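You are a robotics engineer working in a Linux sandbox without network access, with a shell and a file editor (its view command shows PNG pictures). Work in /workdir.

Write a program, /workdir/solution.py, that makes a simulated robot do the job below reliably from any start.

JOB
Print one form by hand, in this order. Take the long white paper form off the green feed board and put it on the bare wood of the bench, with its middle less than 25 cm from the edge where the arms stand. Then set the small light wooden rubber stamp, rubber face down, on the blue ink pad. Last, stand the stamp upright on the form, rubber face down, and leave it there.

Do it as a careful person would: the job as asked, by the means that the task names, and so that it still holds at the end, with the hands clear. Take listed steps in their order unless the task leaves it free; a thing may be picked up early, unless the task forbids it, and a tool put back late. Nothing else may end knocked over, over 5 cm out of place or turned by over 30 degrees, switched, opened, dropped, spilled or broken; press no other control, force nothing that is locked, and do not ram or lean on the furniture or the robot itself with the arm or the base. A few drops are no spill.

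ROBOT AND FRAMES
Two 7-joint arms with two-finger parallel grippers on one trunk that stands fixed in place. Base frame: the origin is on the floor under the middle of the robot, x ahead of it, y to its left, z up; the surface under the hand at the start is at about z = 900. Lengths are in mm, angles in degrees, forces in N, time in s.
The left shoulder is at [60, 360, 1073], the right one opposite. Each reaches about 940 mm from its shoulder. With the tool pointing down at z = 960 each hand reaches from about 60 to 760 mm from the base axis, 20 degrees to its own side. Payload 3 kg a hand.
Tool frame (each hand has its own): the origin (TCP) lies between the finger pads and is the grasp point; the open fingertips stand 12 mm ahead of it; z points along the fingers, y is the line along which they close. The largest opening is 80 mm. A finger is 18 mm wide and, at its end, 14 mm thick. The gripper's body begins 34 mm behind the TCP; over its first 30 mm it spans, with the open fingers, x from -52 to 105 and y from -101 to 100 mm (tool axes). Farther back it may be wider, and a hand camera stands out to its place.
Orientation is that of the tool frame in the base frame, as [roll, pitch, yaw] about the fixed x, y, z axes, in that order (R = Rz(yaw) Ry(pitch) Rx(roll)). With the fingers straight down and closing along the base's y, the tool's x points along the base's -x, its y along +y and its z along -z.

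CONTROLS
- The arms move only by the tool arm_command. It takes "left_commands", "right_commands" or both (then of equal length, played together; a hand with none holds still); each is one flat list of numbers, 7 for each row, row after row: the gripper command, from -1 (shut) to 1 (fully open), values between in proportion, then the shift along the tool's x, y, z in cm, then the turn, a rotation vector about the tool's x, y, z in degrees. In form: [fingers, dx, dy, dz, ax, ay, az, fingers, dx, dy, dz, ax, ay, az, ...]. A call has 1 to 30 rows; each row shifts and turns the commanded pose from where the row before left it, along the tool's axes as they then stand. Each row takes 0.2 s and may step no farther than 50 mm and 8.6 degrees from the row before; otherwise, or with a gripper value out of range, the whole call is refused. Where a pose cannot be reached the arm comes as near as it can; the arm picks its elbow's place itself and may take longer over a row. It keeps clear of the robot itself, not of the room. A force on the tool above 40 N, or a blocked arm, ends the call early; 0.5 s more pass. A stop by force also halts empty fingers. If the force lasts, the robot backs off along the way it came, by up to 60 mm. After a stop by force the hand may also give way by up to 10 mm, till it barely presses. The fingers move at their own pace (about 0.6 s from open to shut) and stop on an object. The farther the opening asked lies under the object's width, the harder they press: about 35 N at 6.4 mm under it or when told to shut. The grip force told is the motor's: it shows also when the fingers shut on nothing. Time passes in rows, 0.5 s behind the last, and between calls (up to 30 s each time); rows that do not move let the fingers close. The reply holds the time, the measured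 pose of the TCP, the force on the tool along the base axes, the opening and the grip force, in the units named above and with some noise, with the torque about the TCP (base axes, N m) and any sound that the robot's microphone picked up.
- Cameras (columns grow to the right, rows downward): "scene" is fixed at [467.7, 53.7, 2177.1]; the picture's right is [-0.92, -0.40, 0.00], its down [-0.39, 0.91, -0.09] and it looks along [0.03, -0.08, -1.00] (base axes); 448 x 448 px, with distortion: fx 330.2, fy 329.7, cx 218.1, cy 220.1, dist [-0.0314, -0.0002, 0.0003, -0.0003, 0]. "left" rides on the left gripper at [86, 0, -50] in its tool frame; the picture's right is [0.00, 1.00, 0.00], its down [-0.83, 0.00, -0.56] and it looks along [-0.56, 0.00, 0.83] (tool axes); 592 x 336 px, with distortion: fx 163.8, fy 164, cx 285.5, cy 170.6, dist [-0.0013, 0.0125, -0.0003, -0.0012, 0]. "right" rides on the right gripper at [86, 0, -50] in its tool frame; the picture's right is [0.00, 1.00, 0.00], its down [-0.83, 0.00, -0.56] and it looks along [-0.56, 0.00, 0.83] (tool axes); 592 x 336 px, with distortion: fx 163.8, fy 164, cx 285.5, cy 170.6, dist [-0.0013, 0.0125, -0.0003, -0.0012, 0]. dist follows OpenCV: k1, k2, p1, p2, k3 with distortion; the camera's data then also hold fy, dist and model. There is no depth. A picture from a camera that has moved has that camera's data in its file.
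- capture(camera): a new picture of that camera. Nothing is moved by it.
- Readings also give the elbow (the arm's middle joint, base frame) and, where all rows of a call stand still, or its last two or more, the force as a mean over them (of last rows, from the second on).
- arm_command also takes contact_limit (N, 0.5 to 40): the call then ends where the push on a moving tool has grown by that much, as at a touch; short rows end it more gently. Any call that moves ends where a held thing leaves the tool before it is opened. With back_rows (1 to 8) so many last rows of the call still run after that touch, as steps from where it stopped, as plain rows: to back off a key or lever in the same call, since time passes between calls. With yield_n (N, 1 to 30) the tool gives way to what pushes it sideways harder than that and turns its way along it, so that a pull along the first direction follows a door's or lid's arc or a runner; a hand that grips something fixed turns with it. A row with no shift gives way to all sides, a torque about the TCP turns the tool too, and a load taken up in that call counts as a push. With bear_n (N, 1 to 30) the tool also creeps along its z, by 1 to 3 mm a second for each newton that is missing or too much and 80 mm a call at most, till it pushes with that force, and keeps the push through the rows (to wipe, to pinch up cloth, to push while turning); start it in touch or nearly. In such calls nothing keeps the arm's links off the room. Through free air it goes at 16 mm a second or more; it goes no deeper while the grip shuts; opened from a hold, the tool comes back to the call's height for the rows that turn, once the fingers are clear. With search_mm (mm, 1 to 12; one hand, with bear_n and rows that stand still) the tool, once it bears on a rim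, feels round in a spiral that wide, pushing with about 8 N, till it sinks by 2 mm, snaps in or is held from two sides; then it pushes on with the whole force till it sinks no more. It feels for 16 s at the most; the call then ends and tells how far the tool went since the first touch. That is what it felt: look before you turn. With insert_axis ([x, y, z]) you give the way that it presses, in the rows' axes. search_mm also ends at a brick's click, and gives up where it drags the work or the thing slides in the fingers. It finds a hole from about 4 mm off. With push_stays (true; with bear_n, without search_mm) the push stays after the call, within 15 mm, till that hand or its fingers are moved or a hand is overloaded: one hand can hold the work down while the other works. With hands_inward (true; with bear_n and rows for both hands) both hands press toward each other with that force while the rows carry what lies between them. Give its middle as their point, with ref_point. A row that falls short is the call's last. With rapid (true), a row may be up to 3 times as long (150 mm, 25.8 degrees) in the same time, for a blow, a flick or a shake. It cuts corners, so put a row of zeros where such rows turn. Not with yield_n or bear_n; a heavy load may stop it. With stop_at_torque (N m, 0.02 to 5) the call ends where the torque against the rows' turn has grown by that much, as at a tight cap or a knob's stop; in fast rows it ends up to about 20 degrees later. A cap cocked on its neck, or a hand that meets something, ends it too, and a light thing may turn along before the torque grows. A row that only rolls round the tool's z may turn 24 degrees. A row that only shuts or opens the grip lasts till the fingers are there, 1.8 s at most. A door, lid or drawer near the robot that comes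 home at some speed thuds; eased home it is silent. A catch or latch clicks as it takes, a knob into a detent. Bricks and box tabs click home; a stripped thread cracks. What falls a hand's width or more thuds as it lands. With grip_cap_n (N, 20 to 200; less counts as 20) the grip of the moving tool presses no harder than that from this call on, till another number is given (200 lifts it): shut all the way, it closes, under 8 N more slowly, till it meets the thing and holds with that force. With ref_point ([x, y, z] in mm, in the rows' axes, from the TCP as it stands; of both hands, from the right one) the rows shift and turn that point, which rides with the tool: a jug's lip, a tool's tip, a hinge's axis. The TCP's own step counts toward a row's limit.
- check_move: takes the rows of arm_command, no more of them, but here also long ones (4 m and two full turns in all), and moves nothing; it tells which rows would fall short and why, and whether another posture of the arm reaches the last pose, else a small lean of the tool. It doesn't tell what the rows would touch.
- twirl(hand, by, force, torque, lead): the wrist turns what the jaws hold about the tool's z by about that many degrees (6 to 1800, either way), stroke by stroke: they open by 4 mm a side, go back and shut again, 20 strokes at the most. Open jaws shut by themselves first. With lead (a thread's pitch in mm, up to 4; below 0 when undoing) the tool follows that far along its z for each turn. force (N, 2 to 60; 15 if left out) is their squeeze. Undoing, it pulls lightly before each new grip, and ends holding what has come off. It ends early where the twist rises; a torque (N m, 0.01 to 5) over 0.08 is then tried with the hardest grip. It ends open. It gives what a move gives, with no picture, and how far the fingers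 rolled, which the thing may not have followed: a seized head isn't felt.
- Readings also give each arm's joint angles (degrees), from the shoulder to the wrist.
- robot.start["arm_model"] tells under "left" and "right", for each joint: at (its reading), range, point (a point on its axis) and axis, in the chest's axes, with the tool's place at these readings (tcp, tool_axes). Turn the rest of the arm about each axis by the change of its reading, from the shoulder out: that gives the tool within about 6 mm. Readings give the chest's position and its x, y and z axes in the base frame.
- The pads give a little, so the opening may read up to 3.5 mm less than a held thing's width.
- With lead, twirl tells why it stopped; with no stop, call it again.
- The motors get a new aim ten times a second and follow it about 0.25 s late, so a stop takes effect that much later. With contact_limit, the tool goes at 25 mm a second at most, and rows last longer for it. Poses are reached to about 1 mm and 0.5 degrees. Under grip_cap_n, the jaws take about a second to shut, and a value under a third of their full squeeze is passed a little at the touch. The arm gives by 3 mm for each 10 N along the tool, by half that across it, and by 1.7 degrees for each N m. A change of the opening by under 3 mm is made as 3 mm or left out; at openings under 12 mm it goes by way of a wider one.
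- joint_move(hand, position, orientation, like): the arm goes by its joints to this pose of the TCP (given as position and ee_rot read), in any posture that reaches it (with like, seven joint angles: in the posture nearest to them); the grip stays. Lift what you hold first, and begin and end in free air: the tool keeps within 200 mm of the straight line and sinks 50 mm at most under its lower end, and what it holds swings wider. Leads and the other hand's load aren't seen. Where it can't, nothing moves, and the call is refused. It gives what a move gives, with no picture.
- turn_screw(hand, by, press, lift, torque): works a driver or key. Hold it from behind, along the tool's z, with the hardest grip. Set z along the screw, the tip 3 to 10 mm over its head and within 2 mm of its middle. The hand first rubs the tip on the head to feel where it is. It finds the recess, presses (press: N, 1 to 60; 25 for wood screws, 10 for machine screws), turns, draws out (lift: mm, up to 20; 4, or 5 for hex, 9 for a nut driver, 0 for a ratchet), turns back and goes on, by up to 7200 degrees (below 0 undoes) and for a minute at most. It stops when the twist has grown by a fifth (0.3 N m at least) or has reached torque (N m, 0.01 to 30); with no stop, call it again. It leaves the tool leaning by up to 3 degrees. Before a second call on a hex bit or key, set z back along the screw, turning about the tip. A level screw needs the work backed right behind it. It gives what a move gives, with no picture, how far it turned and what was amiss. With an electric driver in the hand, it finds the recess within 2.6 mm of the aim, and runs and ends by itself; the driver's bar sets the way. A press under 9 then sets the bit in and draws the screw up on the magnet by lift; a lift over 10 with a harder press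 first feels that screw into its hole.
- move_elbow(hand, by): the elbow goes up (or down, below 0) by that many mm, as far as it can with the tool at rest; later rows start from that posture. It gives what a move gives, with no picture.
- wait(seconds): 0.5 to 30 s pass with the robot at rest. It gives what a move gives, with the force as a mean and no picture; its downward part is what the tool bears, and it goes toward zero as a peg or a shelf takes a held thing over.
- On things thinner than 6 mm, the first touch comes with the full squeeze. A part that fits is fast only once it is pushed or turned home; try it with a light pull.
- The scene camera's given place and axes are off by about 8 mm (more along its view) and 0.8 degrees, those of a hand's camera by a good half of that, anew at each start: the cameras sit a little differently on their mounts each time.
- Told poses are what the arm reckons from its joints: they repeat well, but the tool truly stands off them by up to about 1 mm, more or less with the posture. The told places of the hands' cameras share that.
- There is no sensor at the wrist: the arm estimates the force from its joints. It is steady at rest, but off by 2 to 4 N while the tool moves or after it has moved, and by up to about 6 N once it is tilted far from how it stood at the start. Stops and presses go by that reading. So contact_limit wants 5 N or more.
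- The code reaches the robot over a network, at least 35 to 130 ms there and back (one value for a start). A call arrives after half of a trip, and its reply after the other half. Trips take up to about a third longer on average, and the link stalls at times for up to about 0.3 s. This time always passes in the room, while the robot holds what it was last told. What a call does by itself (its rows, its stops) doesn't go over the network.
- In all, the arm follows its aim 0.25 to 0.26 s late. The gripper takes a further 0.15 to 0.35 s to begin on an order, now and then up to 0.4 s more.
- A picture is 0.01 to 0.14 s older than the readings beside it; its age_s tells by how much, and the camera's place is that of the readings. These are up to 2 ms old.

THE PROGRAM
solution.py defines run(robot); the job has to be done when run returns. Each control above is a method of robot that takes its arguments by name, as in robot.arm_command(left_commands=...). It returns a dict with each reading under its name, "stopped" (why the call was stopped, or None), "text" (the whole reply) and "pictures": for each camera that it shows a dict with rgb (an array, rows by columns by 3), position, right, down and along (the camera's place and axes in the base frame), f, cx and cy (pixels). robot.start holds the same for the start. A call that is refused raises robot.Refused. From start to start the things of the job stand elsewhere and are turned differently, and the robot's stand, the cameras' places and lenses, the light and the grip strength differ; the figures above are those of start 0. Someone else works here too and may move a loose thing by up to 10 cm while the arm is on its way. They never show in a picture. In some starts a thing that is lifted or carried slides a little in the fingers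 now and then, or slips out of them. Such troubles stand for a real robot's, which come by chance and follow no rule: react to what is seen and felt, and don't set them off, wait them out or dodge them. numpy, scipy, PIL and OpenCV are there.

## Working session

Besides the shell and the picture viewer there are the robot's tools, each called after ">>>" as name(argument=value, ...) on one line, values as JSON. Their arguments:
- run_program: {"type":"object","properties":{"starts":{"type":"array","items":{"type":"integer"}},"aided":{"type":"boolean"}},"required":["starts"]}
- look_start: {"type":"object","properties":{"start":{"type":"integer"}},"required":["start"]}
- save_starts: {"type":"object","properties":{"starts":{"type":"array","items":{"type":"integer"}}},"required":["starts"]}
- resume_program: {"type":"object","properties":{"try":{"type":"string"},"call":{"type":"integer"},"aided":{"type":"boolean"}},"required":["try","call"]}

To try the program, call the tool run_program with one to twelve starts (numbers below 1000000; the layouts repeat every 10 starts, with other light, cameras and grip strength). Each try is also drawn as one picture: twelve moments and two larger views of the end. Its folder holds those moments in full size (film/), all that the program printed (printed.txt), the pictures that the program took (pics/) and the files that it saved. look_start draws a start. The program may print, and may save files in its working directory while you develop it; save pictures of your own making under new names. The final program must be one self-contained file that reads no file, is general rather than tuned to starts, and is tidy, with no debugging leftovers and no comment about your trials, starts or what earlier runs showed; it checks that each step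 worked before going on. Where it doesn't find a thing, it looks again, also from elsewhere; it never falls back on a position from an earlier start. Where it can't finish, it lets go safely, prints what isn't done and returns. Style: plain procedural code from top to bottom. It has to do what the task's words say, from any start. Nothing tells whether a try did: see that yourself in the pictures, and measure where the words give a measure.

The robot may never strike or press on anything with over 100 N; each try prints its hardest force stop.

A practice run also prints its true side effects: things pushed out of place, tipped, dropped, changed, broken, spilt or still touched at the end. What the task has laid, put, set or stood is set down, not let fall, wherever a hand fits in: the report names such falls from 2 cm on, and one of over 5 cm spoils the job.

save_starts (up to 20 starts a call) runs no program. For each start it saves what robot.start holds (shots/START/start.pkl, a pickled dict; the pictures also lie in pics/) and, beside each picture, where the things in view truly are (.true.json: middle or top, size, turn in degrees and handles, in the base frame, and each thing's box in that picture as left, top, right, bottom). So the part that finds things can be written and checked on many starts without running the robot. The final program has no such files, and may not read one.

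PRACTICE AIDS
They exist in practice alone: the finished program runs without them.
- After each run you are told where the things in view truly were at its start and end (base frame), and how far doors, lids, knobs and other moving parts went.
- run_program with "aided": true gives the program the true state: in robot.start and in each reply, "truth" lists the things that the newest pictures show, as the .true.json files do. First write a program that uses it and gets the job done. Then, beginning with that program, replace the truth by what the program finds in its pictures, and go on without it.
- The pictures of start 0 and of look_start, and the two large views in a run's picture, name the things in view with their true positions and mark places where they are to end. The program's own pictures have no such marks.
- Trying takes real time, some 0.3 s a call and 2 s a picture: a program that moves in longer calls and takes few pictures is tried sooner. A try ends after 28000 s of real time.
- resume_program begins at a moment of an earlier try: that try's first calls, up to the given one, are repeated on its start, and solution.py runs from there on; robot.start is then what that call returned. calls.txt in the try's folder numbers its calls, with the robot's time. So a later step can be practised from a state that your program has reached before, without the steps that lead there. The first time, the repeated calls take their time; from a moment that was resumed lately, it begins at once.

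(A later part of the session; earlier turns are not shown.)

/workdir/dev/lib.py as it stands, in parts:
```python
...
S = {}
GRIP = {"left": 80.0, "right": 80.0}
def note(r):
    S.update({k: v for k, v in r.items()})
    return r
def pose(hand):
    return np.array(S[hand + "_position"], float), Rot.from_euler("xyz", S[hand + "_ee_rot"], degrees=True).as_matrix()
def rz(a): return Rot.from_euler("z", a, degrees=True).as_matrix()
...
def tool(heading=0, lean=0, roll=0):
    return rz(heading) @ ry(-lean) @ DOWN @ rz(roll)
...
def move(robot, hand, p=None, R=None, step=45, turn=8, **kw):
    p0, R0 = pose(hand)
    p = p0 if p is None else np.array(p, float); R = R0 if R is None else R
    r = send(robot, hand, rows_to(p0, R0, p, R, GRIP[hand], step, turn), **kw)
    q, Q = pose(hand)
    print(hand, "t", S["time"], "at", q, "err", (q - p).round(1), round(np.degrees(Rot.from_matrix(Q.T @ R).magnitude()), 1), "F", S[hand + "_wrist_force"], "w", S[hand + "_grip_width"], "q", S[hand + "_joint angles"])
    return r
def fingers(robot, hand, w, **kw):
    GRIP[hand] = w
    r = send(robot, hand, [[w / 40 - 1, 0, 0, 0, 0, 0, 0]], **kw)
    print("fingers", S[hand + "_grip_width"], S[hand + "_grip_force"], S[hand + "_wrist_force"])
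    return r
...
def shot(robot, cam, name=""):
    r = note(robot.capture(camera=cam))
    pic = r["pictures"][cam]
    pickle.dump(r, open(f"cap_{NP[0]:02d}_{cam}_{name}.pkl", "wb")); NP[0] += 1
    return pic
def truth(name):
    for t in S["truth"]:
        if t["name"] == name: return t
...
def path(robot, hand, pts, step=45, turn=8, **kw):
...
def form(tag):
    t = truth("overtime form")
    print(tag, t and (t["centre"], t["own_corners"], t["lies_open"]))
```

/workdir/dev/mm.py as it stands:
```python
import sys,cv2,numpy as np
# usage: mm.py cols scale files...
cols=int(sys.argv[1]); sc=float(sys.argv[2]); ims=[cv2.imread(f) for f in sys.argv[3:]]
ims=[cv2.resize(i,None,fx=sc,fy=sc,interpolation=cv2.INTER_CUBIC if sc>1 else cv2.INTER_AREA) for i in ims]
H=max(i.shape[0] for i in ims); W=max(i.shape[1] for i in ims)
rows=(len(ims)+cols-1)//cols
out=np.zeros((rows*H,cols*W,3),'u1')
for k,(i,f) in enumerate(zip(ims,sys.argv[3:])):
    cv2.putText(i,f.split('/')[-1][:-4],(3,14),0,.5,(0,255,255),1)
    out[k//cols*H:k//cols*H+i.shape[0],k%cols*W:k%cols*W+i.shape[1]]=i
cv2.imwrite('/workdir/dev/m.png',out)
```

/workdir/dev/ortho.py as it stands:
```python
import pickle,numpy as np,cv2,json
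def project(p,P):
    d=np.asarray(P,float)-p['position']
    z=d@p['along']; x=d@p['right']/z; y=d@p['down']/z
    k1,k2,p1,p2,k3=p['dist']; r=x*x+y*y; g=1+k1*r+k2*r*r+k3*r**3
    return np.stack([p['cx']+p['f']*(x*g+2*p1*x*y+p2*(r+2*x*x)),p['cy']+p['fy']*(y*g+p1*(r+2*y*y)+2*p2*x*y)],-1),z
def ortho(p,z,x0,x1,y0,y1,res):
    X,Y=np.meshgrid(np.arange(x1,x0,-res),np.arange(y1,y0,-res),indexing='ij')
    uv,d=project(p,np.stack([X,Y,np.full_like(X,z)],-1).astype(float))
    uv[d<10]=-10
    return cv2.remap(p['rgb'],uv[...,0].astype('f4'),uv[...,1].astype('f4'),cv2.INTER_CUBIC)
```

View /workdir/dev/m.png

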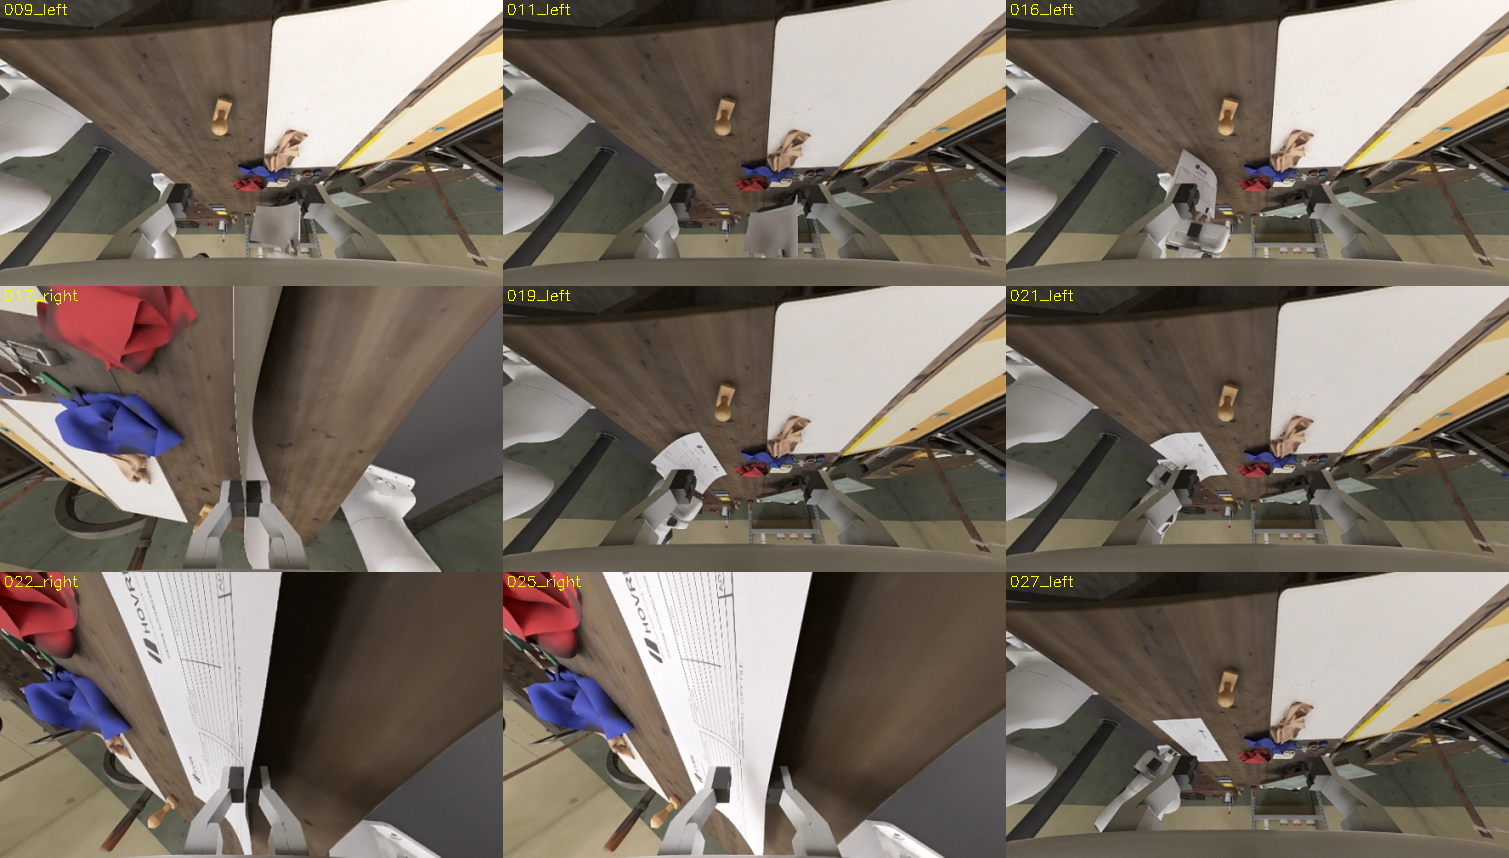

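```bash
cd /workdir; python - <<'E'
import sys; sys.path.insert(0,'/workdir/dev')
from ortho import *
from lib import rz
ims=[]
for f in ('002_start0/cap_05_left_side','002_start0/cap_04_left_low','002_start0/cap_01_right_survey'):
    r=pickle.load(open(f'/workdir/runs/{f}.pkl','rb')); p=list(r['pictures'].values())[0]
    c=np.array([513,415,900.]); d=c-p['position']; d[2]=0; d/=np.linalg.norm(d); e=np.array([d[1],-d[0],0])
    A,Z=np.meshgrid(np.arange(-50,50,.2),np.arange(100,-20,-.2))
    uv,_=project(p,c+A[...,None]*e+Z[...,None]*np.array([0,0,1]))
    im=cv2.remap(p['rgb'],uv[...,0].astype('f4'),uv[...,1].astype('f4'),cv2.INTER_CUBIC)[:,:,::-1].copy()
    for z in range(-20,100,10): cv2.line(im,(0,(100-z)*5),(500,(100-z)*5),(0,255,0)); cv2.putText(im,str(z),(0,(100-z)*5),0,.5,(0,255,255))
    for a in range(-50,50,10): cv2.line(im,((a+50)*5,0),((a+50)*5,600),(0,255,0))
    ims.append(im); print(p['position'])
cv2.imwrite('/workdir/dev/m.png',np.hstack(ims))
E
```

```text
[323.1 415.3 997.9]
[ 406.6  414.6 1061.7]
[ 232.5 -351.  1350.2]
```

View /workdir/dev/m.png

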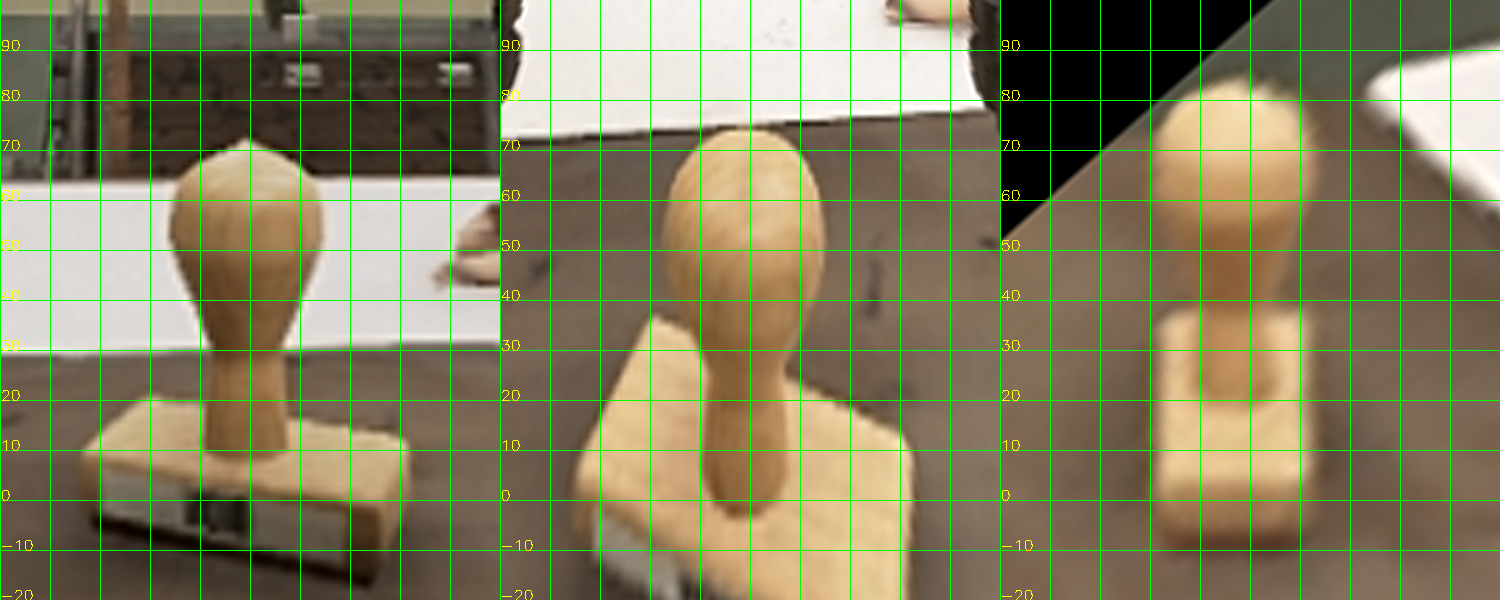

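```bash
cd /workdir
sed -i 's/^S = {}/S = {}\n_log = open("log.txt", "w") if __name__ != "lib" else None\ndef log(*a): print(*a, file=_log, flush=True)/; s/    print(hand, "t"/    log(hand, "t"/; s/    print("fingers"/    log("fingers"/; s/    print(tag/    log(tag/' dev/lib.py
cat > dev/e3.py <<'E'
Z = np.array([0, 0, 1.0])
SH = {"left": np.array([60, 360.]), "right": np.array([60, -360.])}
def az(hand, p): return np.degrees(np.arctan2(p[1] - SH[hand][1], p[0] - SH[hand][0]))
def reach(hand, p): return np.linalg.norm(np.array(p[:2]) - SH[hand])
def park(robot, hand):
    p, R = pose(hand)
    path(robot, hand, [([p[0], p[1], max(p[2], 1150)], R), ([330, 380 if hand == "left" else -380, 1280], tool())])
def carry(robot, hand, name, goal, gyaw, tag):
    s = truth("rubber stamp"); p = np.array(s["centre"])
    d = (gyaw - s["yaw"] - az(hand, goal) + az(hand, p) + 90) % 180 - 90
    h = az(hand, p) - d / 2
    GRIP[hand] = 80
    if pose(hand)[0][2] > 1100:
        move(robot, hand, [p[0], p[1], 1150], tool(h))
    for z in (1080, 1010, 1010, 1010):
        move(robot, hand, [p[0], p[1], z], tool(h))
        shot(robot, hand, f"pick{tag}")
        s = truth("rubber stamp"); q = np.array(s["centre"]); moved = np.linalg.norm(q - p); p = q
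        if moved > 2: print("stamp moved", z, moved.round(), s["tilt"])
        elif z < 1050: break
    move(robot, hand, [p[0], p[1], 958], tool(h), step=20)
    fingers(robot, hand, 0)
    r = move(robot, hand, [p[0], p[1], 1030], tool(h), step=20)
    shot(robot, hand, f"held{tag}"); log(truth("rubber stamp"))
    h2 = az(hand, goal) + d / 2
    r = move(robot, hand, [goal[0], goal[1], 1030], tool(h2), step=35, turn=6)
    shot(robot, hand, f"over{tag}"); t = truth("rubber stamp"); log(t)
    if abs(t["centre"][2] - 1011) > 2 or t["tilt"] > 2: print("slid", tag, t, S[hand + "_grip_width"])
    if S[hand + "_grip_width"] < 10:
        shot(robot, "scene", "lost"); print(truth("rubber stamp")); return False
    if name and truth(name):
        g = np.array(truth(name).get("top", truth(name).get("centre")))
        if np.linalg.norm(g[:2] - goal[:2]) > 3: print(name, "moved", goal, g)
        goal = g
    move(robot, hand, [goal[0], goal[1], goal[2] + 58 + 15], tool(h2), step=20)
    r = move(robot, hand, [goal[0], goal[1], goal[2] + 58 - 8], tool(h2), step=2, contact_limit=6)
    fingers(robot, hand, 80)
    move(robot, hand, [goal[0], goal[1], goal[2] + 120], tool(h2), step=25)
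    shot(robot, hand, f"set{tag}"); log(truth("rubber stamp"))
    return True
def run(robot):
    note(robot.start)
    c = np.array(truth("overtime form")["own_corners"])
    b = truth("front bench strip"); by = b["yaw"] + 90; U, V = rz(by)[:, 0], rz(by)[:, 1]; O = np.array(b["top"]) - 120 * U
    for hand, sg in (("left", 1), ("right", -1)):
        for p, h in (([400, 250 * sg, 1150], 55), ([400, 250 * sg, 1120], -55), ([330, 330 * sg, 1300], 0)):
            move(robot, hand, p, tool(h)); shot(robot, hand, "survey")
    hand = "right"
    m = (c[0] + c[1]) / 2; e = c[0] - c[1]
    h = np.degrees(np.arctan2(e[1], e[0])) - 90
    n = rz(h)[:, 0]
    lp = m - 90 * n; lp[2] = 1190
    move(robot, hand, lp, tool(h, 10)); shot(robot, hand, "form"); form("look")
    c = np.array(truth("overtime form")["own_corners"]); m = (c[0] + c[1]) / 2
    g = m + 14 * n; g[2] = 996
    R = tool(h, 60, -90)
    GRIP[hand] = 60
    move(robot, hand, g - 70 * R[:, 2] + [0, 0, 100], R); shot(robot, hand, "pre0")
    move(robot, hand, g - 50 * R[:, 2], R); shot(robot, hand, "pre1"); form("pre")
    if np.abs(np.array(truth("overtime form")["own_corners"]) - c).max() > 5: print("form moved")
    move(robot, hand, g, R, step=10)
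    fingers(robot, hand, 0)
    path(robot, hand, [(g + 60 * Z - 10 * n, tool(h, 45, -90)), (g + 120 * Z - 50 * n, tool(h, 25, -90)), (g + 165 * Z - 120 * n, tool(h, 10, -90))], step=15, turn=4)
    shot(robot, hand, "hang"); form("up")
    far = O + 210 * U + (100 - O[1]) * V
    move(robot, hand, far - 10 * U + 270 * Z, tool(by, 10, -90), step=25, turn=4)
    shot(robot, "left", "over"); form("over")
    path(robot, hand, [(far - 5 * U + 170 * Z, tool(by, 12, -90)), (far - 30 * U + 148 * Z, tool(by, 14, -90)), (far - 60 * U + 125 * Z, tool(by, 18, -90)), (far - 100 * U + 90 * Z, tool(by, 25, -90)), (far - 125 * U + 55 * Z, tool(by, 30, -90)), (far - 140 * U + 32 * Z, tool(by, 30, -90))], step=14, turn=4)
    shot(robot, hand, "down"); form("down")
    fingers(robot, hand, 25)
    path(robot, hand, [(far - 185 * U + 34 * Z, tool(by, 30, -90)), (far - 185 * U + 120 * Z, tool(by, 20, -90))], step=15)
    GRIP[hand] = 80
    move(robot, hand, far - 80 * U + 260 * Z, tool(by)); shot(robot, hand, "laid"); form("laid")
    fc = np.array(truth("overtime form")["centre"])
    park(robot, "right"); shot(robot, "right", "map")
    pad = truth("stamp pad"); ink = truth("ink pad")
    shot(robot, "left", "map")
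    cands = [O + u * U + (y - O[1]) * V for u in (100, 150, 200, 250, 300) for y in (-170, -200, -230) if not (u > 200 and y - O[1] > -120)]
    spot = max(cands, key=lambda p: np.linalg.norm(p[:2] - ink["centre"][:2]))
    if not carry(robot, "left", None, spot, 0, "a"): return
    park(robot, "left"); shot(robot, "right", "map")
    pad = truth("stamp pad")
    if not carry(robot, "right", "stamp pad", np.array(pad["top"]), pad["yaw"], "b"): return
    if not carry(robot, "right", "overtime form", fc, by + 90, "c"): return
    park(robot, "right")
E
cat dev/lib.py dev/e3.py > solution.py
```

```text
(no output)
```

>>> run_program(starts=[0,1,2,8,9], aided=true)

```text
start 0: the program ran to its end; ended at 112 s after 83 calls; force stops 0; side effects: none; picture: runs/005_start0/film.png
truly, at the start (base frame, mm): overtime form middle [867.0, -87.0, 985.0], its own corners [[873.0, 126.0, 964.0], [715.0, -240.0, 986.0], [862.0, -302.0, 987.0], [1018.0, 66.0, 986.0]], 100% lying open; front bench strip top [347.0, -44.0, 900.0], turned -85.0 degrees; rubber stamp middle [513.0, 415.0, 939.0], turned -110.0 degrees; stamp pad top [373.0, -588.0, 914.0], turned 5.0 degrees; rag middle [662.0, 116.0, 919.0], its own corners [[674.0, 125.0, 900.0], [758.0, 84.0, 920.0], [719.0, 129.0, 958.0], [549.0, 152.0, 900.0]], 26% lying open; rag middle [596.0, -21.0, 918.0], its own corners [[600.0, -19.0, 900.0], [635.0, 33.0, 914.0], [601.0, 26.0, 918.0], [493.0, -39.0, 903.0]], 20% lying open; rag middle [688.0, 230.0, 913.0], its own corners [[690.0, 247.0, 901.0], [689.0, 148.0, 900.0], [675.0, 258.0, 922.0], [706.0, 341.0, 900.0]], 26% lying open; numbering head middle [743.0, 26.0, 912.0], turned -97.0 degrees; plastic spacer middle [763.0, 81.0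, 903.0], turned -51.0 degrees; ink pad middle [370.0, -552.0, 908.0], turned 5.0 degrees
truly, at the end (base frame, mm): overtime form middle [343.0, 112.0, 900.0], its own corners [[245.0, 303.0, 900.0], [282.0, -95.0, 900.0], [442.0, -80.0, 900.0], [404.0, 318.0, 900.0]], 100% lying open; front bench strip top [347.0, -44.0, 900.0], turned -85.0 degrees; rubber stamp middle [342.0, 108.0, 939.0], turned -87.0 degrees; stamp pad top [373.0, -588.0, 914.0], turned 5.0 degrees; ink pad middle [370.0, -552.0, 908.0], turned 5.0 degrees
truly, parts that move: feed board turns from 0 (shut) to 35 (open) degrees: -0 at the start, -0 to -0 on the way, -0 at the end; numbering head plunger slides from 0 (shut) to 2 (open) mm: -0 at the start, -0 to -0 on the way, -0 at the end
slid a {'name': 'rubber stamp', 'centre': [541.0, -174.0, 1008.0], 'size': [62.0, 32.0, 78.0], 'yaw': 180.0, 'tilt': 0, 'foot_top_z': [968.0, 1047.0], 'handles': [[540.0, -174.0, 1030.0]]} 30.0
stopped: stopped in row 11 (left hand): the force on the tool changed by as much as was asked; the commanded pose now lies on the row's line, as far along as the tool got
stopped: stopped in row 10 (right hand): the force on the tool changed by as much as was asked; the commanded pose now lies on the row's line, as far along as the tool got
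slid c {'name': 'rubber stamp', 'centre': [342.0, 112.0, 1024.0], 'size': [62.0, 32.0, 78.0], 'yaw': -85.0, 'tilt': 0, 'foot_top_z': [985.0, 1063.0], 'handles': [[342.0, 112.0, 1046.0]]} 24.1

start 1: the program ran to its end; ended at 115 s after 83 calls; force stops 0; side effects: none; picture: runs/005_start1/film.png
truly, at the start (base frame, mm): overtime form middle [858.0, -215.0, 985.0], its own corners [[901.0, -5.0, 964.0], [683.0, -340.0, 986.0], [818.0, -426.0, 987.0], [1033.0, -89.0, 986.0]], 100% lying open; front bench strip top [353.0, -85.0, 900.0], turned -94.0 degrees; rubber stamp middle [626.0, 235.0, 939.0], turned -152.0 degrees; stamp pad top [381.0, -346.0, 914.0], turned 102.0 degrees; ink pad middle [346.0, -354.0, 908.0], turned 102.0 degrees; rag middle [691.0, 21.0, 919.0], its own corners [[705.0, 27.0, 900.0], [780.0, -28.0, 920.0], [749.0, 24.0, 958.0], [586.0, 75.0, 900.0]], 26% lying open; rag middle [603.0, -104.0, 918.0], its own corners [[607.0, -102.0, 900.0], [651.0, -57.0, 914.0], [616.0, -59.0, 918.0], [498.0, -104.0, 903.0]], 20% lying open; rag middle [736.0, 128.0, 913.0], its own corners [[741.0, 145.0, 901.0], [723.0, 47.0, 900.0], [728.0, 158.0, 922.0], [772.0, 235.0, 900.0]], 26% lying open
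truly, at the end (base frame, mm): overtime form middle [390.0, 88.0, 900.0], its own corners [[325.0, 294.0, 900.0], [295.0, -105.0, 900.0], [455.0, -117.0, 900.0], [485.0, 282.0, 900.0]], 100% lying open; front bench strip top [353.0, -85.0, 900.0], turned -94.0 degrees; rubber stamp middle [390.0, 87.0, 939.0], turned 87.0 degrees; stamp pad top [381.0, -346.0, 914.0], turned 102.0 degrees; ink pad middle [346.0, -354.0, 908.0], turned 102.0 degrees
truly, parts that move: feed board turns from 0 (shut) to 35 (open) degrees: -0 at the start, -0 to -0 on the way, 0 at the end; numbering head plunger slides from 0 (shut) to 2 (open) mm: -0 at the start, -0 to -0 on the way, -0 at the end
stopped: stopped in row 12 (left hand): the force on the tool changed by as much as was asked; the commanded pose now lies on the row's line, as far along as the tool got
stopped: stopped in row 11 (right hand): the force on the tool changed by as much as was asked; the commanded pose now lies on the row's line, as far along as the tool got
slid c {'name': 'rubber stamp', 'centre': [391.0, 89.0, 1024.0], 'size': [62.0, 32.0, 78.0], 'yaw': 86.0, 'tilt': 0, 'foot_top_z': [985.0, 1063.0], 'handles': [[391.0, 89.0, 1046.0]]} 24.1

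start 2: the program ran to its end; ended at 119 s after 83 calls; force stops 0; side effects: none; picture: runs/005_start2/film.png
truly, at the start (base frame, mm): overtime form middle [838.0, -139.0, 985.0], its own corners [[858.0, 73.0, 964.0], [677.0, -282.0, 986.0], [820.0, -354.0, 987.0], [999.0, 4.0, 986.0]], 100% lying open; front bench strip top [322.0, -63.0, 900.0], turned -88.0 degrees; rubber stamp middle [561.0, 426.0, 939.0], turned 136.0 degrees; stamp pad top [337.0, -511.0, 914.0], turned 94.0 degrees; feed board middle [865.0, -265.0, 975.0], turned to -0.0 degrees (shut 0.0, open 35.0); rag middle [680.0, 188.0, 913.0], its own corners [[683.0, 206.0, 901.0], [676.0, 107.0, 900.0], [669.0, 217.0, 922.0], [705.0, 299.0, 900.0]], 26% lying open; rag middle [647.0, 77.0, 919.0], its own corners [[660.0, 85.0, 900.0], [740.0, 39.0, 920.0], [704.0, 86.0, 958.0], [536.0, 120.0, 900.0]], 26% lying open; ink pad middle [301.0, -514.0, 908.0], turned 94.0 degrees; wash dish middle [680.0, -678.0, 919.0], turned -88.0 degrees; packing board middle [710.0, -105.0, 902.0], its own corners [[662.0, -59.0, 900.0], [657.0, -144.0, 900.0], [757.0, -150.0, 900.0], [762.0, -65.0, 900.0]], 100% lying open; rag middle [572.0, -56.0, 918.0], its own corners [[576.0, -54.0, 900.0], [615.0, -4.0, 914.0], [580.0, -10.0, 918.0], [468.0, -67.0, 903.0]], 20% lying open; press switch middle [865.0, -648.0, 978.0], turned to 0.0 degrees (shut 0.0, open 90.0); plastic spacer middle [745.0, 35.0, 903.0], turned -55.0 degrees; numbering head plunger middle [736.0, -20.0, 920.0], slid to -0.0 (shut 0.0, open 2.0); numbering head middle [722.0, -18.0, 912.0], turned -100.0 degrees; bolt middle [771.0, 24.0, 906.0], turned -88.0 degrees
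truly, at the end (base frame, mm): overtime form middle [338.0, 107.0, 900.0], its own corners [[248.0, 303.0, 900.0], [269.0, -97.0, 900.0], [429.0, -88.0, 900.0], [408.0, 311.0, 900.0]], 100% lying open; front bench strip top [322.0, -63.0, 900.0], turned -88.0 degrees; rubber stamp middle [340.0, 102.0, 939.0], turned -81.0 degrees; stamp pad top [337.0, -511.0, 914.0], turned 94.0 degrees; ink pad middle [301.0, -514.0, 908.0], turned 94.0 degrees
truly, parts that move: feed board turns from 0 (shut) to 35 (open) degrees: -0 at the start, -0 to -0 on the way, 0 at the end; press switch turns from 0 (shut) to 90 (open) degrees: 0 at the start, 0 to 0 on the way, 0 at the end; numbering head plunger slides from 0 (shut) to 2 (open) mm: -0 at the start, -0 to -0 on the way, -0 at the end
stopped: stopped in row 12 (left hand): the force on the tool changed by as much as was asked; the commanded pose now lies on the row's line, as far along as the tool got
slid b {'name': 'rubber stamp', 'centre': [339.0, -512.0, 1008.0], 'size': [62.0, 32.0, 78.0], 'yaw': -86.0, 'tilt': 1, 'foot_top_z': [969.0, 1048.0], 'handles': [[338.0, -512.0, 1030.0]]} 29.7
stopped: stopped in row 9 (right hand): the force on the tool changed by as much as was asked; the commanded pose now lies on the row's line, as far along as the tool got
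slid c {'name': 'rubber stamp', 'centre': [343.0, 107.0, 1025.0], 'size': [62.0, 32.0, 78.0], 'yaw': -88.0, 'tilt': 0, 'foot_top_z': [986.0, 1064.0], 'handles': [[343.0, 107.0, 1047.0]]} 24.2

start 8: the program ran to its end; ended at 116 s after 83 calls; force stops 0; side effects: none; picture: runs/005_start8/film.png
truly, at the start (base frame, mm): overtime form middle [806.0, -197.0, 985.0], its own corners [[830.0, 15.0, 964.0], [642.0, -337.0, 986.0], [784.0, -411.0, 987.0], [970.0, -57.0, 986.0]], 100% lying open; front bench strip top [292.0, -111.0, 900.0], turned -89.0 degrees; rubber stamp middle [538.0, 258.0, 939.0], turned 56.0 degrees; stamp pad top [324.0, -573.0, 914.0], turned 123.0 degrees; rag middle [619.0, 23.0, 919.0], its own corners [[632.0, 31.0, 900.0], [712.0, -17.0, 920.0], [677.0, 31.0, 958.0], [509.0, 68.0, 900.0]], 26% lying open; rag middle [654.0, 134.0, 913.0], its own corners [[658.0, 151.0, 901.0], [648.0, 52.0, 900.0], [644.0, 163.0, 922.0], [681.0, 243.0, 900.0]], 26% lying open; feed board middle [831.0, -323.0, 975.0], turned to -0.0 degrees (shut 0.0, open 35.0); ink pad middle [294.0, -592.0, 908.0], turned 123.0 degrees; rag middle [542.0, -109.0, 918.0], its own corners [[546.0, -107.0, 900.0], [585.0, -58.0, 914.0], [551.0, -63.0, 918.0], [437.0, -118.0, 903.0]], 20% lying open; packing board middle [678.0, -160.0, 902.0], its own corners [[632.0, -114.0, 900.0], [625.0, -198.0, 900.0], [725.0, -206.0, 900.0], [731.0, -122.0, 900.0]], 100% lying open; plastic spacer middle [716.0, -21.0, 903.0], turned -56.0 degrees; numbering head middle [693.0, -74.0, 912.0], turned -101.0 degrees
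truly, at the end (base frame, mm): overtime form middle [304.0, 104.0, 900.0], its own corners [[218.0, 302.0, 900.0], [230.0, -98.0, 900.0], [390.0, -93.0, 900.0], [378.0, 307.0, 900.0]], 100% lying open; front bench strip top [292.0, -111.0, 900.0], turned -89.0 degrees; rubber stamp middle [305.0, 108.0, 939.0], turned 87.0 degrees; stamp pad top [324.0, -573.0, 914.0], turned 123.0 degrees; ink pad middle [294.0, -592.0, 908.0], turned 123.0 degrees
truly, parts that move: feed board turns from 0 (shut) to 35 (open) degrees: -0 at the start, -0 to -0 on the way, -0 at the end; numbering head plunger slides from 0 (shut) to 2 (open) mm: -0 at the start, -0 to -0 on the way, -0 at the end
stopped: stopped in row 11 (left hand): the force on the tool changed by as much as was asked; the commanded pose now lies on the row's line, as far along as the tool got
stopped: stopped in row 11 (right hand): the force on the tool changed by as much as was asked; the commanded pose now lies on the row's line, as far along as the tool got
slid c {'name': 'rubber stamp', 'centre': [305.0, 105.0, 1023.0], 'size': [62.0, 32.0, 78.0], 'yaw': 91.0, 'tilt': 1, 'foot_top_z': [984.0, 1063.0], 'handles': [[305.0, 105.0, 1045.0]]} 24.5

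start 9: the program ran to its end; ended at 106 s after 85 calls; force stops 0; side effects: none; picture: runs/005_start9/film.png
truly, at the start (base frame, mm): overtime form middle [859.0, 9.0, 985.0], its own corners [[894.0, 220.0, 964.0], [689.0, -122.0, 986.0], [827.0, -203.0, 987.0], [1030.0, 141.0, 986.0]], 100% lying open; front bench strip top [350.0, 120.0, 900.0], turned -92.0 degrees; rubber stamp middle [591.0, 438.0, 939.0], turned -47.0 degrees; stamp pad top [356.0, -299.0, 914.0], turned -93.0 degrees; rag middle [683.0, 238.0, 919.0], its own corners [[697.0, 245.0, 900.0], [774.0, 193.0, 920.0], [742.0, 243.0, 958.0], [576.0, 288.0, 900.0]], 26% lying open; rag middle [724.0, 347.0, 913.0], its own corners [[729.0, 364.0, 901.0], [714.0, 266.0, 900.0], [715.0, 377.0, 922.0], [757.0, 455.0, 900.0]], 26% lying open; feed board middle [878.0, -118.0, 975.0], turned to -0.0 degrees (shut 0.0, open 35.0); rag middle [600.0, 111.0, 918.0], its own corners [[604.0, 112.0, 900.0], [646.0, 159.0, 914.0], [611.0, 156.0, 918.0], [495.0, 106.0, 903.0]], 20% lying open; numbering head middle [752.0, 138.0, 912.0], turned -104.0 degrees; numbering head plunger middle [765.0, 135.0, 920.0], slid to -0.0 (shut 0.0, open 2.0); plastic spacer middle [779.0, 189.0, 903.0], turned -59.0 degrees; bolt middle [804.0, 177.0, 906.0], turned -92.0 degrees; brass plug middle [787.0, 144.0, 903.0], turned -72.0 degrees; press switch middle [852.0, -500.0, 978.0], turned to 0.0 degrees (shut 0.0, open 90.0); wash dish middle [665.0, -518.0, 919.0], turned -92.0 degrees; ink pad middle [392.0, -301.0, 908.0], turned -93.0 degrees
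truly, at the end (base frame, mm): overtime form middle [873.0, 17.0, 984.0], its own corners [[904.0, 228.0, 966.0], [704.0, -117.0, 985.0], [843.0, -197.0, 985.0], [1041.0, 150.0, 985.0]], 100% lying open; front bench strip top [350.0, 120.0, 900.0], turned -92.0 degrees; rubber stamp middle [780.0, -37.0, 1024.0], turned 88.0 degrees; stamp pad top [356.0, -299.0, 914.0], turned -93.0 degrees; feed board middle [878.0, -118.0, 975.0], turned to 0.0 degrees (shut 0.0, open 35.0); packing board middle [734.0, 53.0, 902.0], its own corners [[690.0, 101.0, 900.0], [679.0, 17.0, 900.0], [778.0, 4.0, 900.0], [789.0, 88.0, 900.0]], 100% lying open; numbering head plunger middle [765.0, 135.0, 920.0], slid to -0.0 (shut 0.0, open 2.0); numbering head middle [752.0, 138.0, 912.0], turned -104.0 degrees; small spanner middle [820.0, 134.0, 905.0], turned -82.0 degrees; lead spacer middle [820.0, 134.0, 902.0], turned -42.0 degrees; brass plug middle [787.0, 144.0, 903.0], turned -72.0 degrees; bottle cap middle [884.0, 154.0, 909.0], turned -92.0 degrees; bolt middle [804.0, 177.0, 906.0], turned -92.0 degrees; rag middle [600.0, 111.0, 918.0], its own corners [[604.0, 112.0, 900.0], [646.0, 159.0, 914.0], [611.0, 156.0, 918.0], [495.0, 106.0, 903.0]], 20% lying open; plastic spacer middle [779.0, 189.0, 903.0], turned -59.0 degrees; tape roll middle [847.0, 184.0, 909.0], turned -92.0 degrees
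truly, parts that move: feed board turns from 0 (shut) to 35 (open) degrees: -0 at the start, -0 to -0 on the way, 0 at the end; numbering head plunger slides from 0 (shut) to 2 (open) mm: -0 at the start, -0 to -0 on the way, -0 at the end; press switch turns from 0 (shut) to 90 (open) degrees: 0 at the start, 0 to 0 on the way, 0 at the end
stopped: stopped in row 10 (left hand): the force on the tool changed by as much as was asked; the commanded pose now lies on the row's line, as far along as the tool got
stopped: stopped in row 11 (right hand): the force on the tool changed by as much as was asked; the commanded pose now lies on the row's line, as far along as the tool got
slid c {'name': 'rubber stamp', 'centre': [780.0, -38.0, 1024.0], 'size': [62.0, 32.0, 78.0], 'yaw': 88.0, 'tilt': 1, 'foot_top_z': [985.0, 1064.0], 'handles': [[780.0, -38.0, 1046.0]]} 24.4
overtime form moved [859.   9. 985.] [873.  17. 984.]
```

```bash
cd /workdir; sed -n 7,22p runs/005_start9/log.txt | cut -c1-220; echo; grep -h -A1 -B1 "fingers" runs/005_start8/log.txt | cut -c1-200 | head -30; ls runs/005_start9
```

```text
right t 18.4 at [ 678.3   54.3 1197.5] err [-36.  -41.    7.5] 2.7 F [0.2, -1.0, -0.7] w 79.9 q [30.1, 49.6, 21.3, 26.6, -25.6, 101.9, 66.0]
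look ([859.0, 9.0, 985.0], [[894.0, 220.0, 964.0], [689.0, -122.0, 986.0], [827.0, -203.0, 987.0], [1030.0, 141.0, 986.0]], 1.0)
right t 19.8 at [ 678.1   53.7 1196.4] err [-73.4 -19.3  65.4] 97.0 F [0.4, -0.4, 0.4] w 59.9 q [30.4, 49.6, 20.8, 26.7, -26.1, 102.1, 64.9]
right t 20.7 at [ 680.3   53.7 1188.4] err [-86.1 -10.4 167.4] 93.2 F [0.0, -0.5, 0.8] w 59.9 q [31.3, 50.1, 19.5, 27.0, -27.1, 101.9, 61.7]
pre ([859.0, 9.0, 985.0], [[894.0, 220.0, 964.0], [689.0, -122.0, 986.0], [827.0, -203.0, 987.0], [1030.0, 141.0, 986.0]], 1.0)
right t 22.6 at [ 691.8   50.9 1165.9] err [-111.7    9.1  169.9] 83.1 F [-0.6, -0.7, -1.0] w 59.9 q [34.2, 53.9, 14.8, 23.5, -29.4, 102.1, 52.2]
fingers 0.0 17.7 [0.3, -1.1, -0.5]
right t 26.6 at [ 702.7   59.8 1155.7] err [  2.1 -43.7  -5.3] 64.2 F [0.1, -1.3, -0.4] w 0.0 q [36.1, 54.7, 9.6, 24.2, -27.8, 98.2, 41.4]
up ([859.0, 9.0, 985.0], [[894.0, 220.0, 964.0], [689.0, -122.0, 986.0], [827.0, -203.0, 987.0], [1030.0, 141.0, 986.0]], 1.0)
right t 32.0 at [ 429.5   93.2 1168.6] err [ 0.4  0.2 -1.4] 0.2 F [-0.2, 0.0, 0.2] w 0.0 q [26.1, 0.4, 27.3, 105.2, -9.0, 69.1, -32.0]
over ([859.0, 9.0, 985.0], [[894.0, 220.0, 964.0], [689.0, -122.0, 986.0], [827.0, -203.0, 987.0], [1030.0, 141.0, 986.0]], 1.0)
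right t 37.4 at [299.1  97.8 932.9] err [-0.1  0.2  0.9] 0.2 F [-0.7, -0.9, 1.8] w 0.0 q [34.9, 6.2, 32.8, 136.7, -53.8, 40.2, 22.2]
down ([859.0, 9.0, 985.0], [[894.0, 220.0, 964.0], [689.0, -122.0, 986.0], [827.0, -203.0, 987.0], [1030.0, 141.0, 986.0]], 1.0)
fingers 25.2 0.0 [-0.5, -0.9, 1.7]
right t 40.9 at [ 253.5   99.2 1020. ] err [-0.7  0.1  0. ] 0.2 F [-1.1, -1.4, 0.2] w 25.2 q [38.2, -8.3, 33.2, 137.0, -20.5, 45.8, -2.8]
right t 43.8 at [ 360.7   96.  1159.4] err [ 1.6  0.5 -0.6] 0.3 F [-0.7, -1.0, -1.5] w 79.9 q [28.1, -3.3, 27.7, 108.9, 1.6, 74.1, 57.7]

right t 24.4 at [ 748.  -168.   996.4] err [-0.3 -0.4  0.4] 0.5 F [-2.1, 0.8, 4.4] w 60.0 q [6.6, 25.4, 17.0, 106.4, -93.4, 46.4, 28.4]
fingers 1.4 42.8 [-1.4, 1.2, 3.4]
right t 30.2 at [ 642.5 -110.7 1160. ] err [-0.   0.4 -1. ] 0.3 F [-0.3, 0.3, 1.0] w 1.4 q [-6.3, 10.9, 34.9, 95.2, -15.6, 70.7, -29.8]
--
down ([300.0, 104.0, 907.0], [[221.0, 302.0, 935.0], [231.0, -97.0, 930.0], [384.0, -93.0, 900.0], [372.0, 307.0, 900.0]], 0.97)
fingers 24.5 0.2 [-2.3, -0.5, 2.3]
right t 43.0 at [ 193.3   99.7 1020.6] err [ 0.  -0.7  0.6] 0.6 F [-0.6, 0.3, 1.7] w 24.5 q [23.2, -17.1, 55.0, 140.0, -8.1, 45.5, -8.5]
--
left t 54.9 at [537.7 258.1 958.2] err [-0.3  0.1  0.2] 0.1 F [-1.1, -0.6, 1.3] w 80.0 q [17.0, -0.8, -5.0, 137.9, -0.1, 42.8, 4.4]
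fingers 29.8 43.0 [-0.9, -0.3, 1.0]
left t 58.1 at [ 537.6  258.  1029.6] err [-0.4  0.  -0.4] 0.1 F [-1.4, -0.2, -1.3] w 29.8 q [16.8, -7.4, -4.6, 133.5, -0.7, 53.7, 4.9]
--
left t 65.7 at [ 373.2 -167.1  958.2] err [ 0.2 -0.6  8.2] 0.2 F [-0.9, 0.9, 1.2] w 29.8 q [43.9, 18.9, 16.4, 111.5, -6.8, 50.4, 0.3]
fingers 80.0 0.0 [-0.9, 0.8, 1.2]
left t 68.5 at [ 373.2 -166.1 1019.8] err [ 0.2  0.4 -0.2] 0.3 F [-0.8, 0.5, -0.5] w 80.0 q [43.1, 14.3, 17.3, 108.3, -4.9, 58.1, -1.0]
--
right t 78.6 at [ 372.6 -167.3  956.9] err [-0.4 -0.3 -1.1] 0.4 F [-1.1, 0.6, 2.7] w 79.6 q [17.3, -21.6, 15.3, 159.4, 8.8, 42.1, 0.1]
fingers 30.2 43.4 [-1.7, 1.0, 2.4]
right t 81.8 at [ 372.6 -167.1 1030.3] err [-0.4 -0.1  0.3] 0.2 F [-1.9, 0.3, -0.6] w 30.2 q [17.6, -30.3, 14.0, 154.1, 8.3, 55.6, 0.2]
--
right t 89.0 at [ 324.  -573.   971.5] err [0.  0.  7.5] 0.3 F [-2.0, 0.5, 1.4] w 30.1 q [-24.2, -29.7, -16.1, 163.2, -11.3, 46.1, 1.6]
fingers 79.8 0.1 [-1.7, 0.6, 0.9]
right t 91.9 at [ 323.1 -572.7 1033.4] err [-0.9  0.3 -0.6] 0.6 F [-0.9, 0.1, 0.6] w 79.8 q [-24.4, -36.8, -14.3, 158.2, -10.3, 58.1, 2.1]
--
right t 95.9 at [ 323.9 -573.2  958.1] err [-0.1 -0.2  0.1] 0.4 F [-1.5, 0.0, 3.5] w 79.8 q [-30.6, -27.3, -9.5, 164.4, -6.2, 42.5, 28.0]
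fingers 24.2 42.9 [-1.4, -0.3, 2.4]
right t 99.1 at [ 324.3 -572.7 1030.2] err [0.3 0.3 0.2] 0.4 F [-0.6, 1.1, 0.3] w 24.2 q [-30.6, -35.4, -8.2, 158.2, -5.9, 57.3, 28.1]
--
right t 109.2 at [304.5 103.4 950.3] err [ 0.5 -0.6  0.3] 0.2 F [-2.4, 1.3, 1.9] w 24.4 q [36.0, 6.0, 26.3, 131.2, -3.8, 43.2, -20.7]
fingers 79.9 0.1 [-2.5, 1.3, 2.3]
calls.txt
cap_00_left_survey.pkl
cap_01_left_survey.pkl
cap_02_left_survey.pkl
cap_03_right_survey.pkl
cap_04_right_survey.pkl
cap_05_right_survey.pkl
cap_06_right_form.pkl
cap_07_right_pre0.pkl
cap_08_right_pre1.pkl
cap_09_right_hang.pkl
cap_10_left_over.pkl
cap_11_right_down.pkl
cap_12_right_laid.pkl
cap_13_right_map.pkl
cap_14_left_map.pkl
cap_15_left_picka.pkl
cap_16_left_picka.pkl
cap_17_left_helda.pkl
cap_18_left_overa.pkl
cap_19_left_seta.pkl
cap_20_right_map.pkl
cap_21_right_pickb.pkl
cap_22_right_pickb.pkl
cap_23_right_heldb.pkl
cap_24_right_overb.pkl
cap_25_right_setb.pkl
cap_26_right_pickc.pkl
cap_27_right_pickc.pkl
cap_28_right_heldc.pkl
cap_29_right_overc.pkl
cap_30_right_setc.pkl
film
film.png
log.txt
pics
printed.txt
solution.py
```

```bash
cd /workdir
grep -h -B1 "^fingers \(79\|80\)" runs/005_start*/log.txt | grep -v "^--" | grep -v ^fingers | cut -c1-110
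python - <<'E'
import sys; sys.path.insert(0,'/workdir/dev')
from ortho import *
import glob
ims=[]
for s in (1,8):
  row=[]
  for f in sorted(glob.glob(f'/workdir/runs/005_start{s}/cap_0[345]*')):
    r=pickle.load(open(f,'rb')); p=list(r['pictures'].values())[0]
    p['rgb']=p['rgb'].copy(); p['rgb'][208:]=0
    row.append(ortho(p,900,100,750,-650,150,1.5)[:,:,::-1])
  ims.append(np.hstack(row))
cv2.imwrite('/workdir/dev/m.png',np.vstack(ims))
E
```

```text
left t 64.0 at [ 539.1 -173.5  957.5] err [ 0.1 -0.2  7.5] 0.3 F [0.1, 0.8, -0.5] w 30.0 q [42.9, 36.3, 6.6, 8
right t 87.4 at [ 373.8 -588.2  971.4] err [ 0.8 -0.2  7.4] 0.1 F [0.2, -1.4, 0.3] w 30.0 q [-14.2, -20.6, -22
right t 105.6 at [343.2 112.  950.7] err [0.2 0.  0.7] 0.4 F [0.1, -0.4, 0.8] w 24.1 q [30.8, 10.8, 28.7, 125.
left t 65.3 at [ 524.5 -221.1  957.4] err [ 0.5 -0.5  7.4] 0.3 F [1.3, -0.2, 0.3] w 30.0 q [50.2, 42.3, 1.8, 7
right t 90.2 at [ 382.3 -346.   972.4] err [1.3 0.  8.4] 0.3 F [-0.2, -2.0, -0.7] w 29.6 q [2.4, -32.7, 0.1, 1
right t 108.6 at [390.3  87.9 950.2] err [ 0.3 -0.1  0.2] 0.2 F [0.3, -2.5, -1.1] w 24.1 q [34.8, 11.0, 19.2, 
left t 68.7 at [ 506.6 -189.8  957.9] err [ 0.1 -0.4  7.9] 0.3 F [1.2, -0.1, -0.2] w 29.8 q [36.1, 36.1, 19.1,
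right t 93.1 at [ 337.1 -510.7  972. ] err [0.1 0.3 8. ] 0.3 F [-0.4, -1.9, 1.5] w 29.7 q [-21.5, -34.4, -8.0,
right t 112.3 at [337.8 106.4 951.4] err [-0.2 -0.6  1.4] 0.4 F [0.2, -1.7, -0.8] w 24.1 q [23.7, 10.1, 36.0, 
left t 65.7 at [ 373.2 -167.1  958.2] err [ 0.2 -0.6  8.2] 0.2 F [-0.9, 0.9, 1.2] w 29.8 q [43.9, 18.9, 16.4, 
right t 89.0 at [ 324.  -573.   971.5] err [0.  0.  7.5] 0.3 F [-2.0, 0.5, 1.4] w 30.1 q [-24.2, -29.7, -16.1,
right t 109.2 at [304.5 103.4 950.3] err [ 0.5 -0.6  0.3] 0.2 F [-2.4, 1.3, 1.9] w 24.4 q [36.0, 6.0, 26.3, 13
left t 64.3 at [ 519.5 -180.   958.3] err [-0.1  0.3  8.3] 0.4 F [0.1, -0.4, 2.0] w 30.0 q [30.4, 37.4, 24.9, 
right t 86.7 at [ 357.  -299.1  972.2] err [ 1.  -0.1  8.2] 0.2 F [0.0, -1.2, 0.4] w 29.2 q [16.6, -37.4, -5.8
right t 103.4 at [ 779.5  -37.4 1028.8] err [-93.5 -54.4  -5.2] 0.1 F [1.2, 0.1, 1.9] w 24.4 q [27.3, 62.5, -1
```

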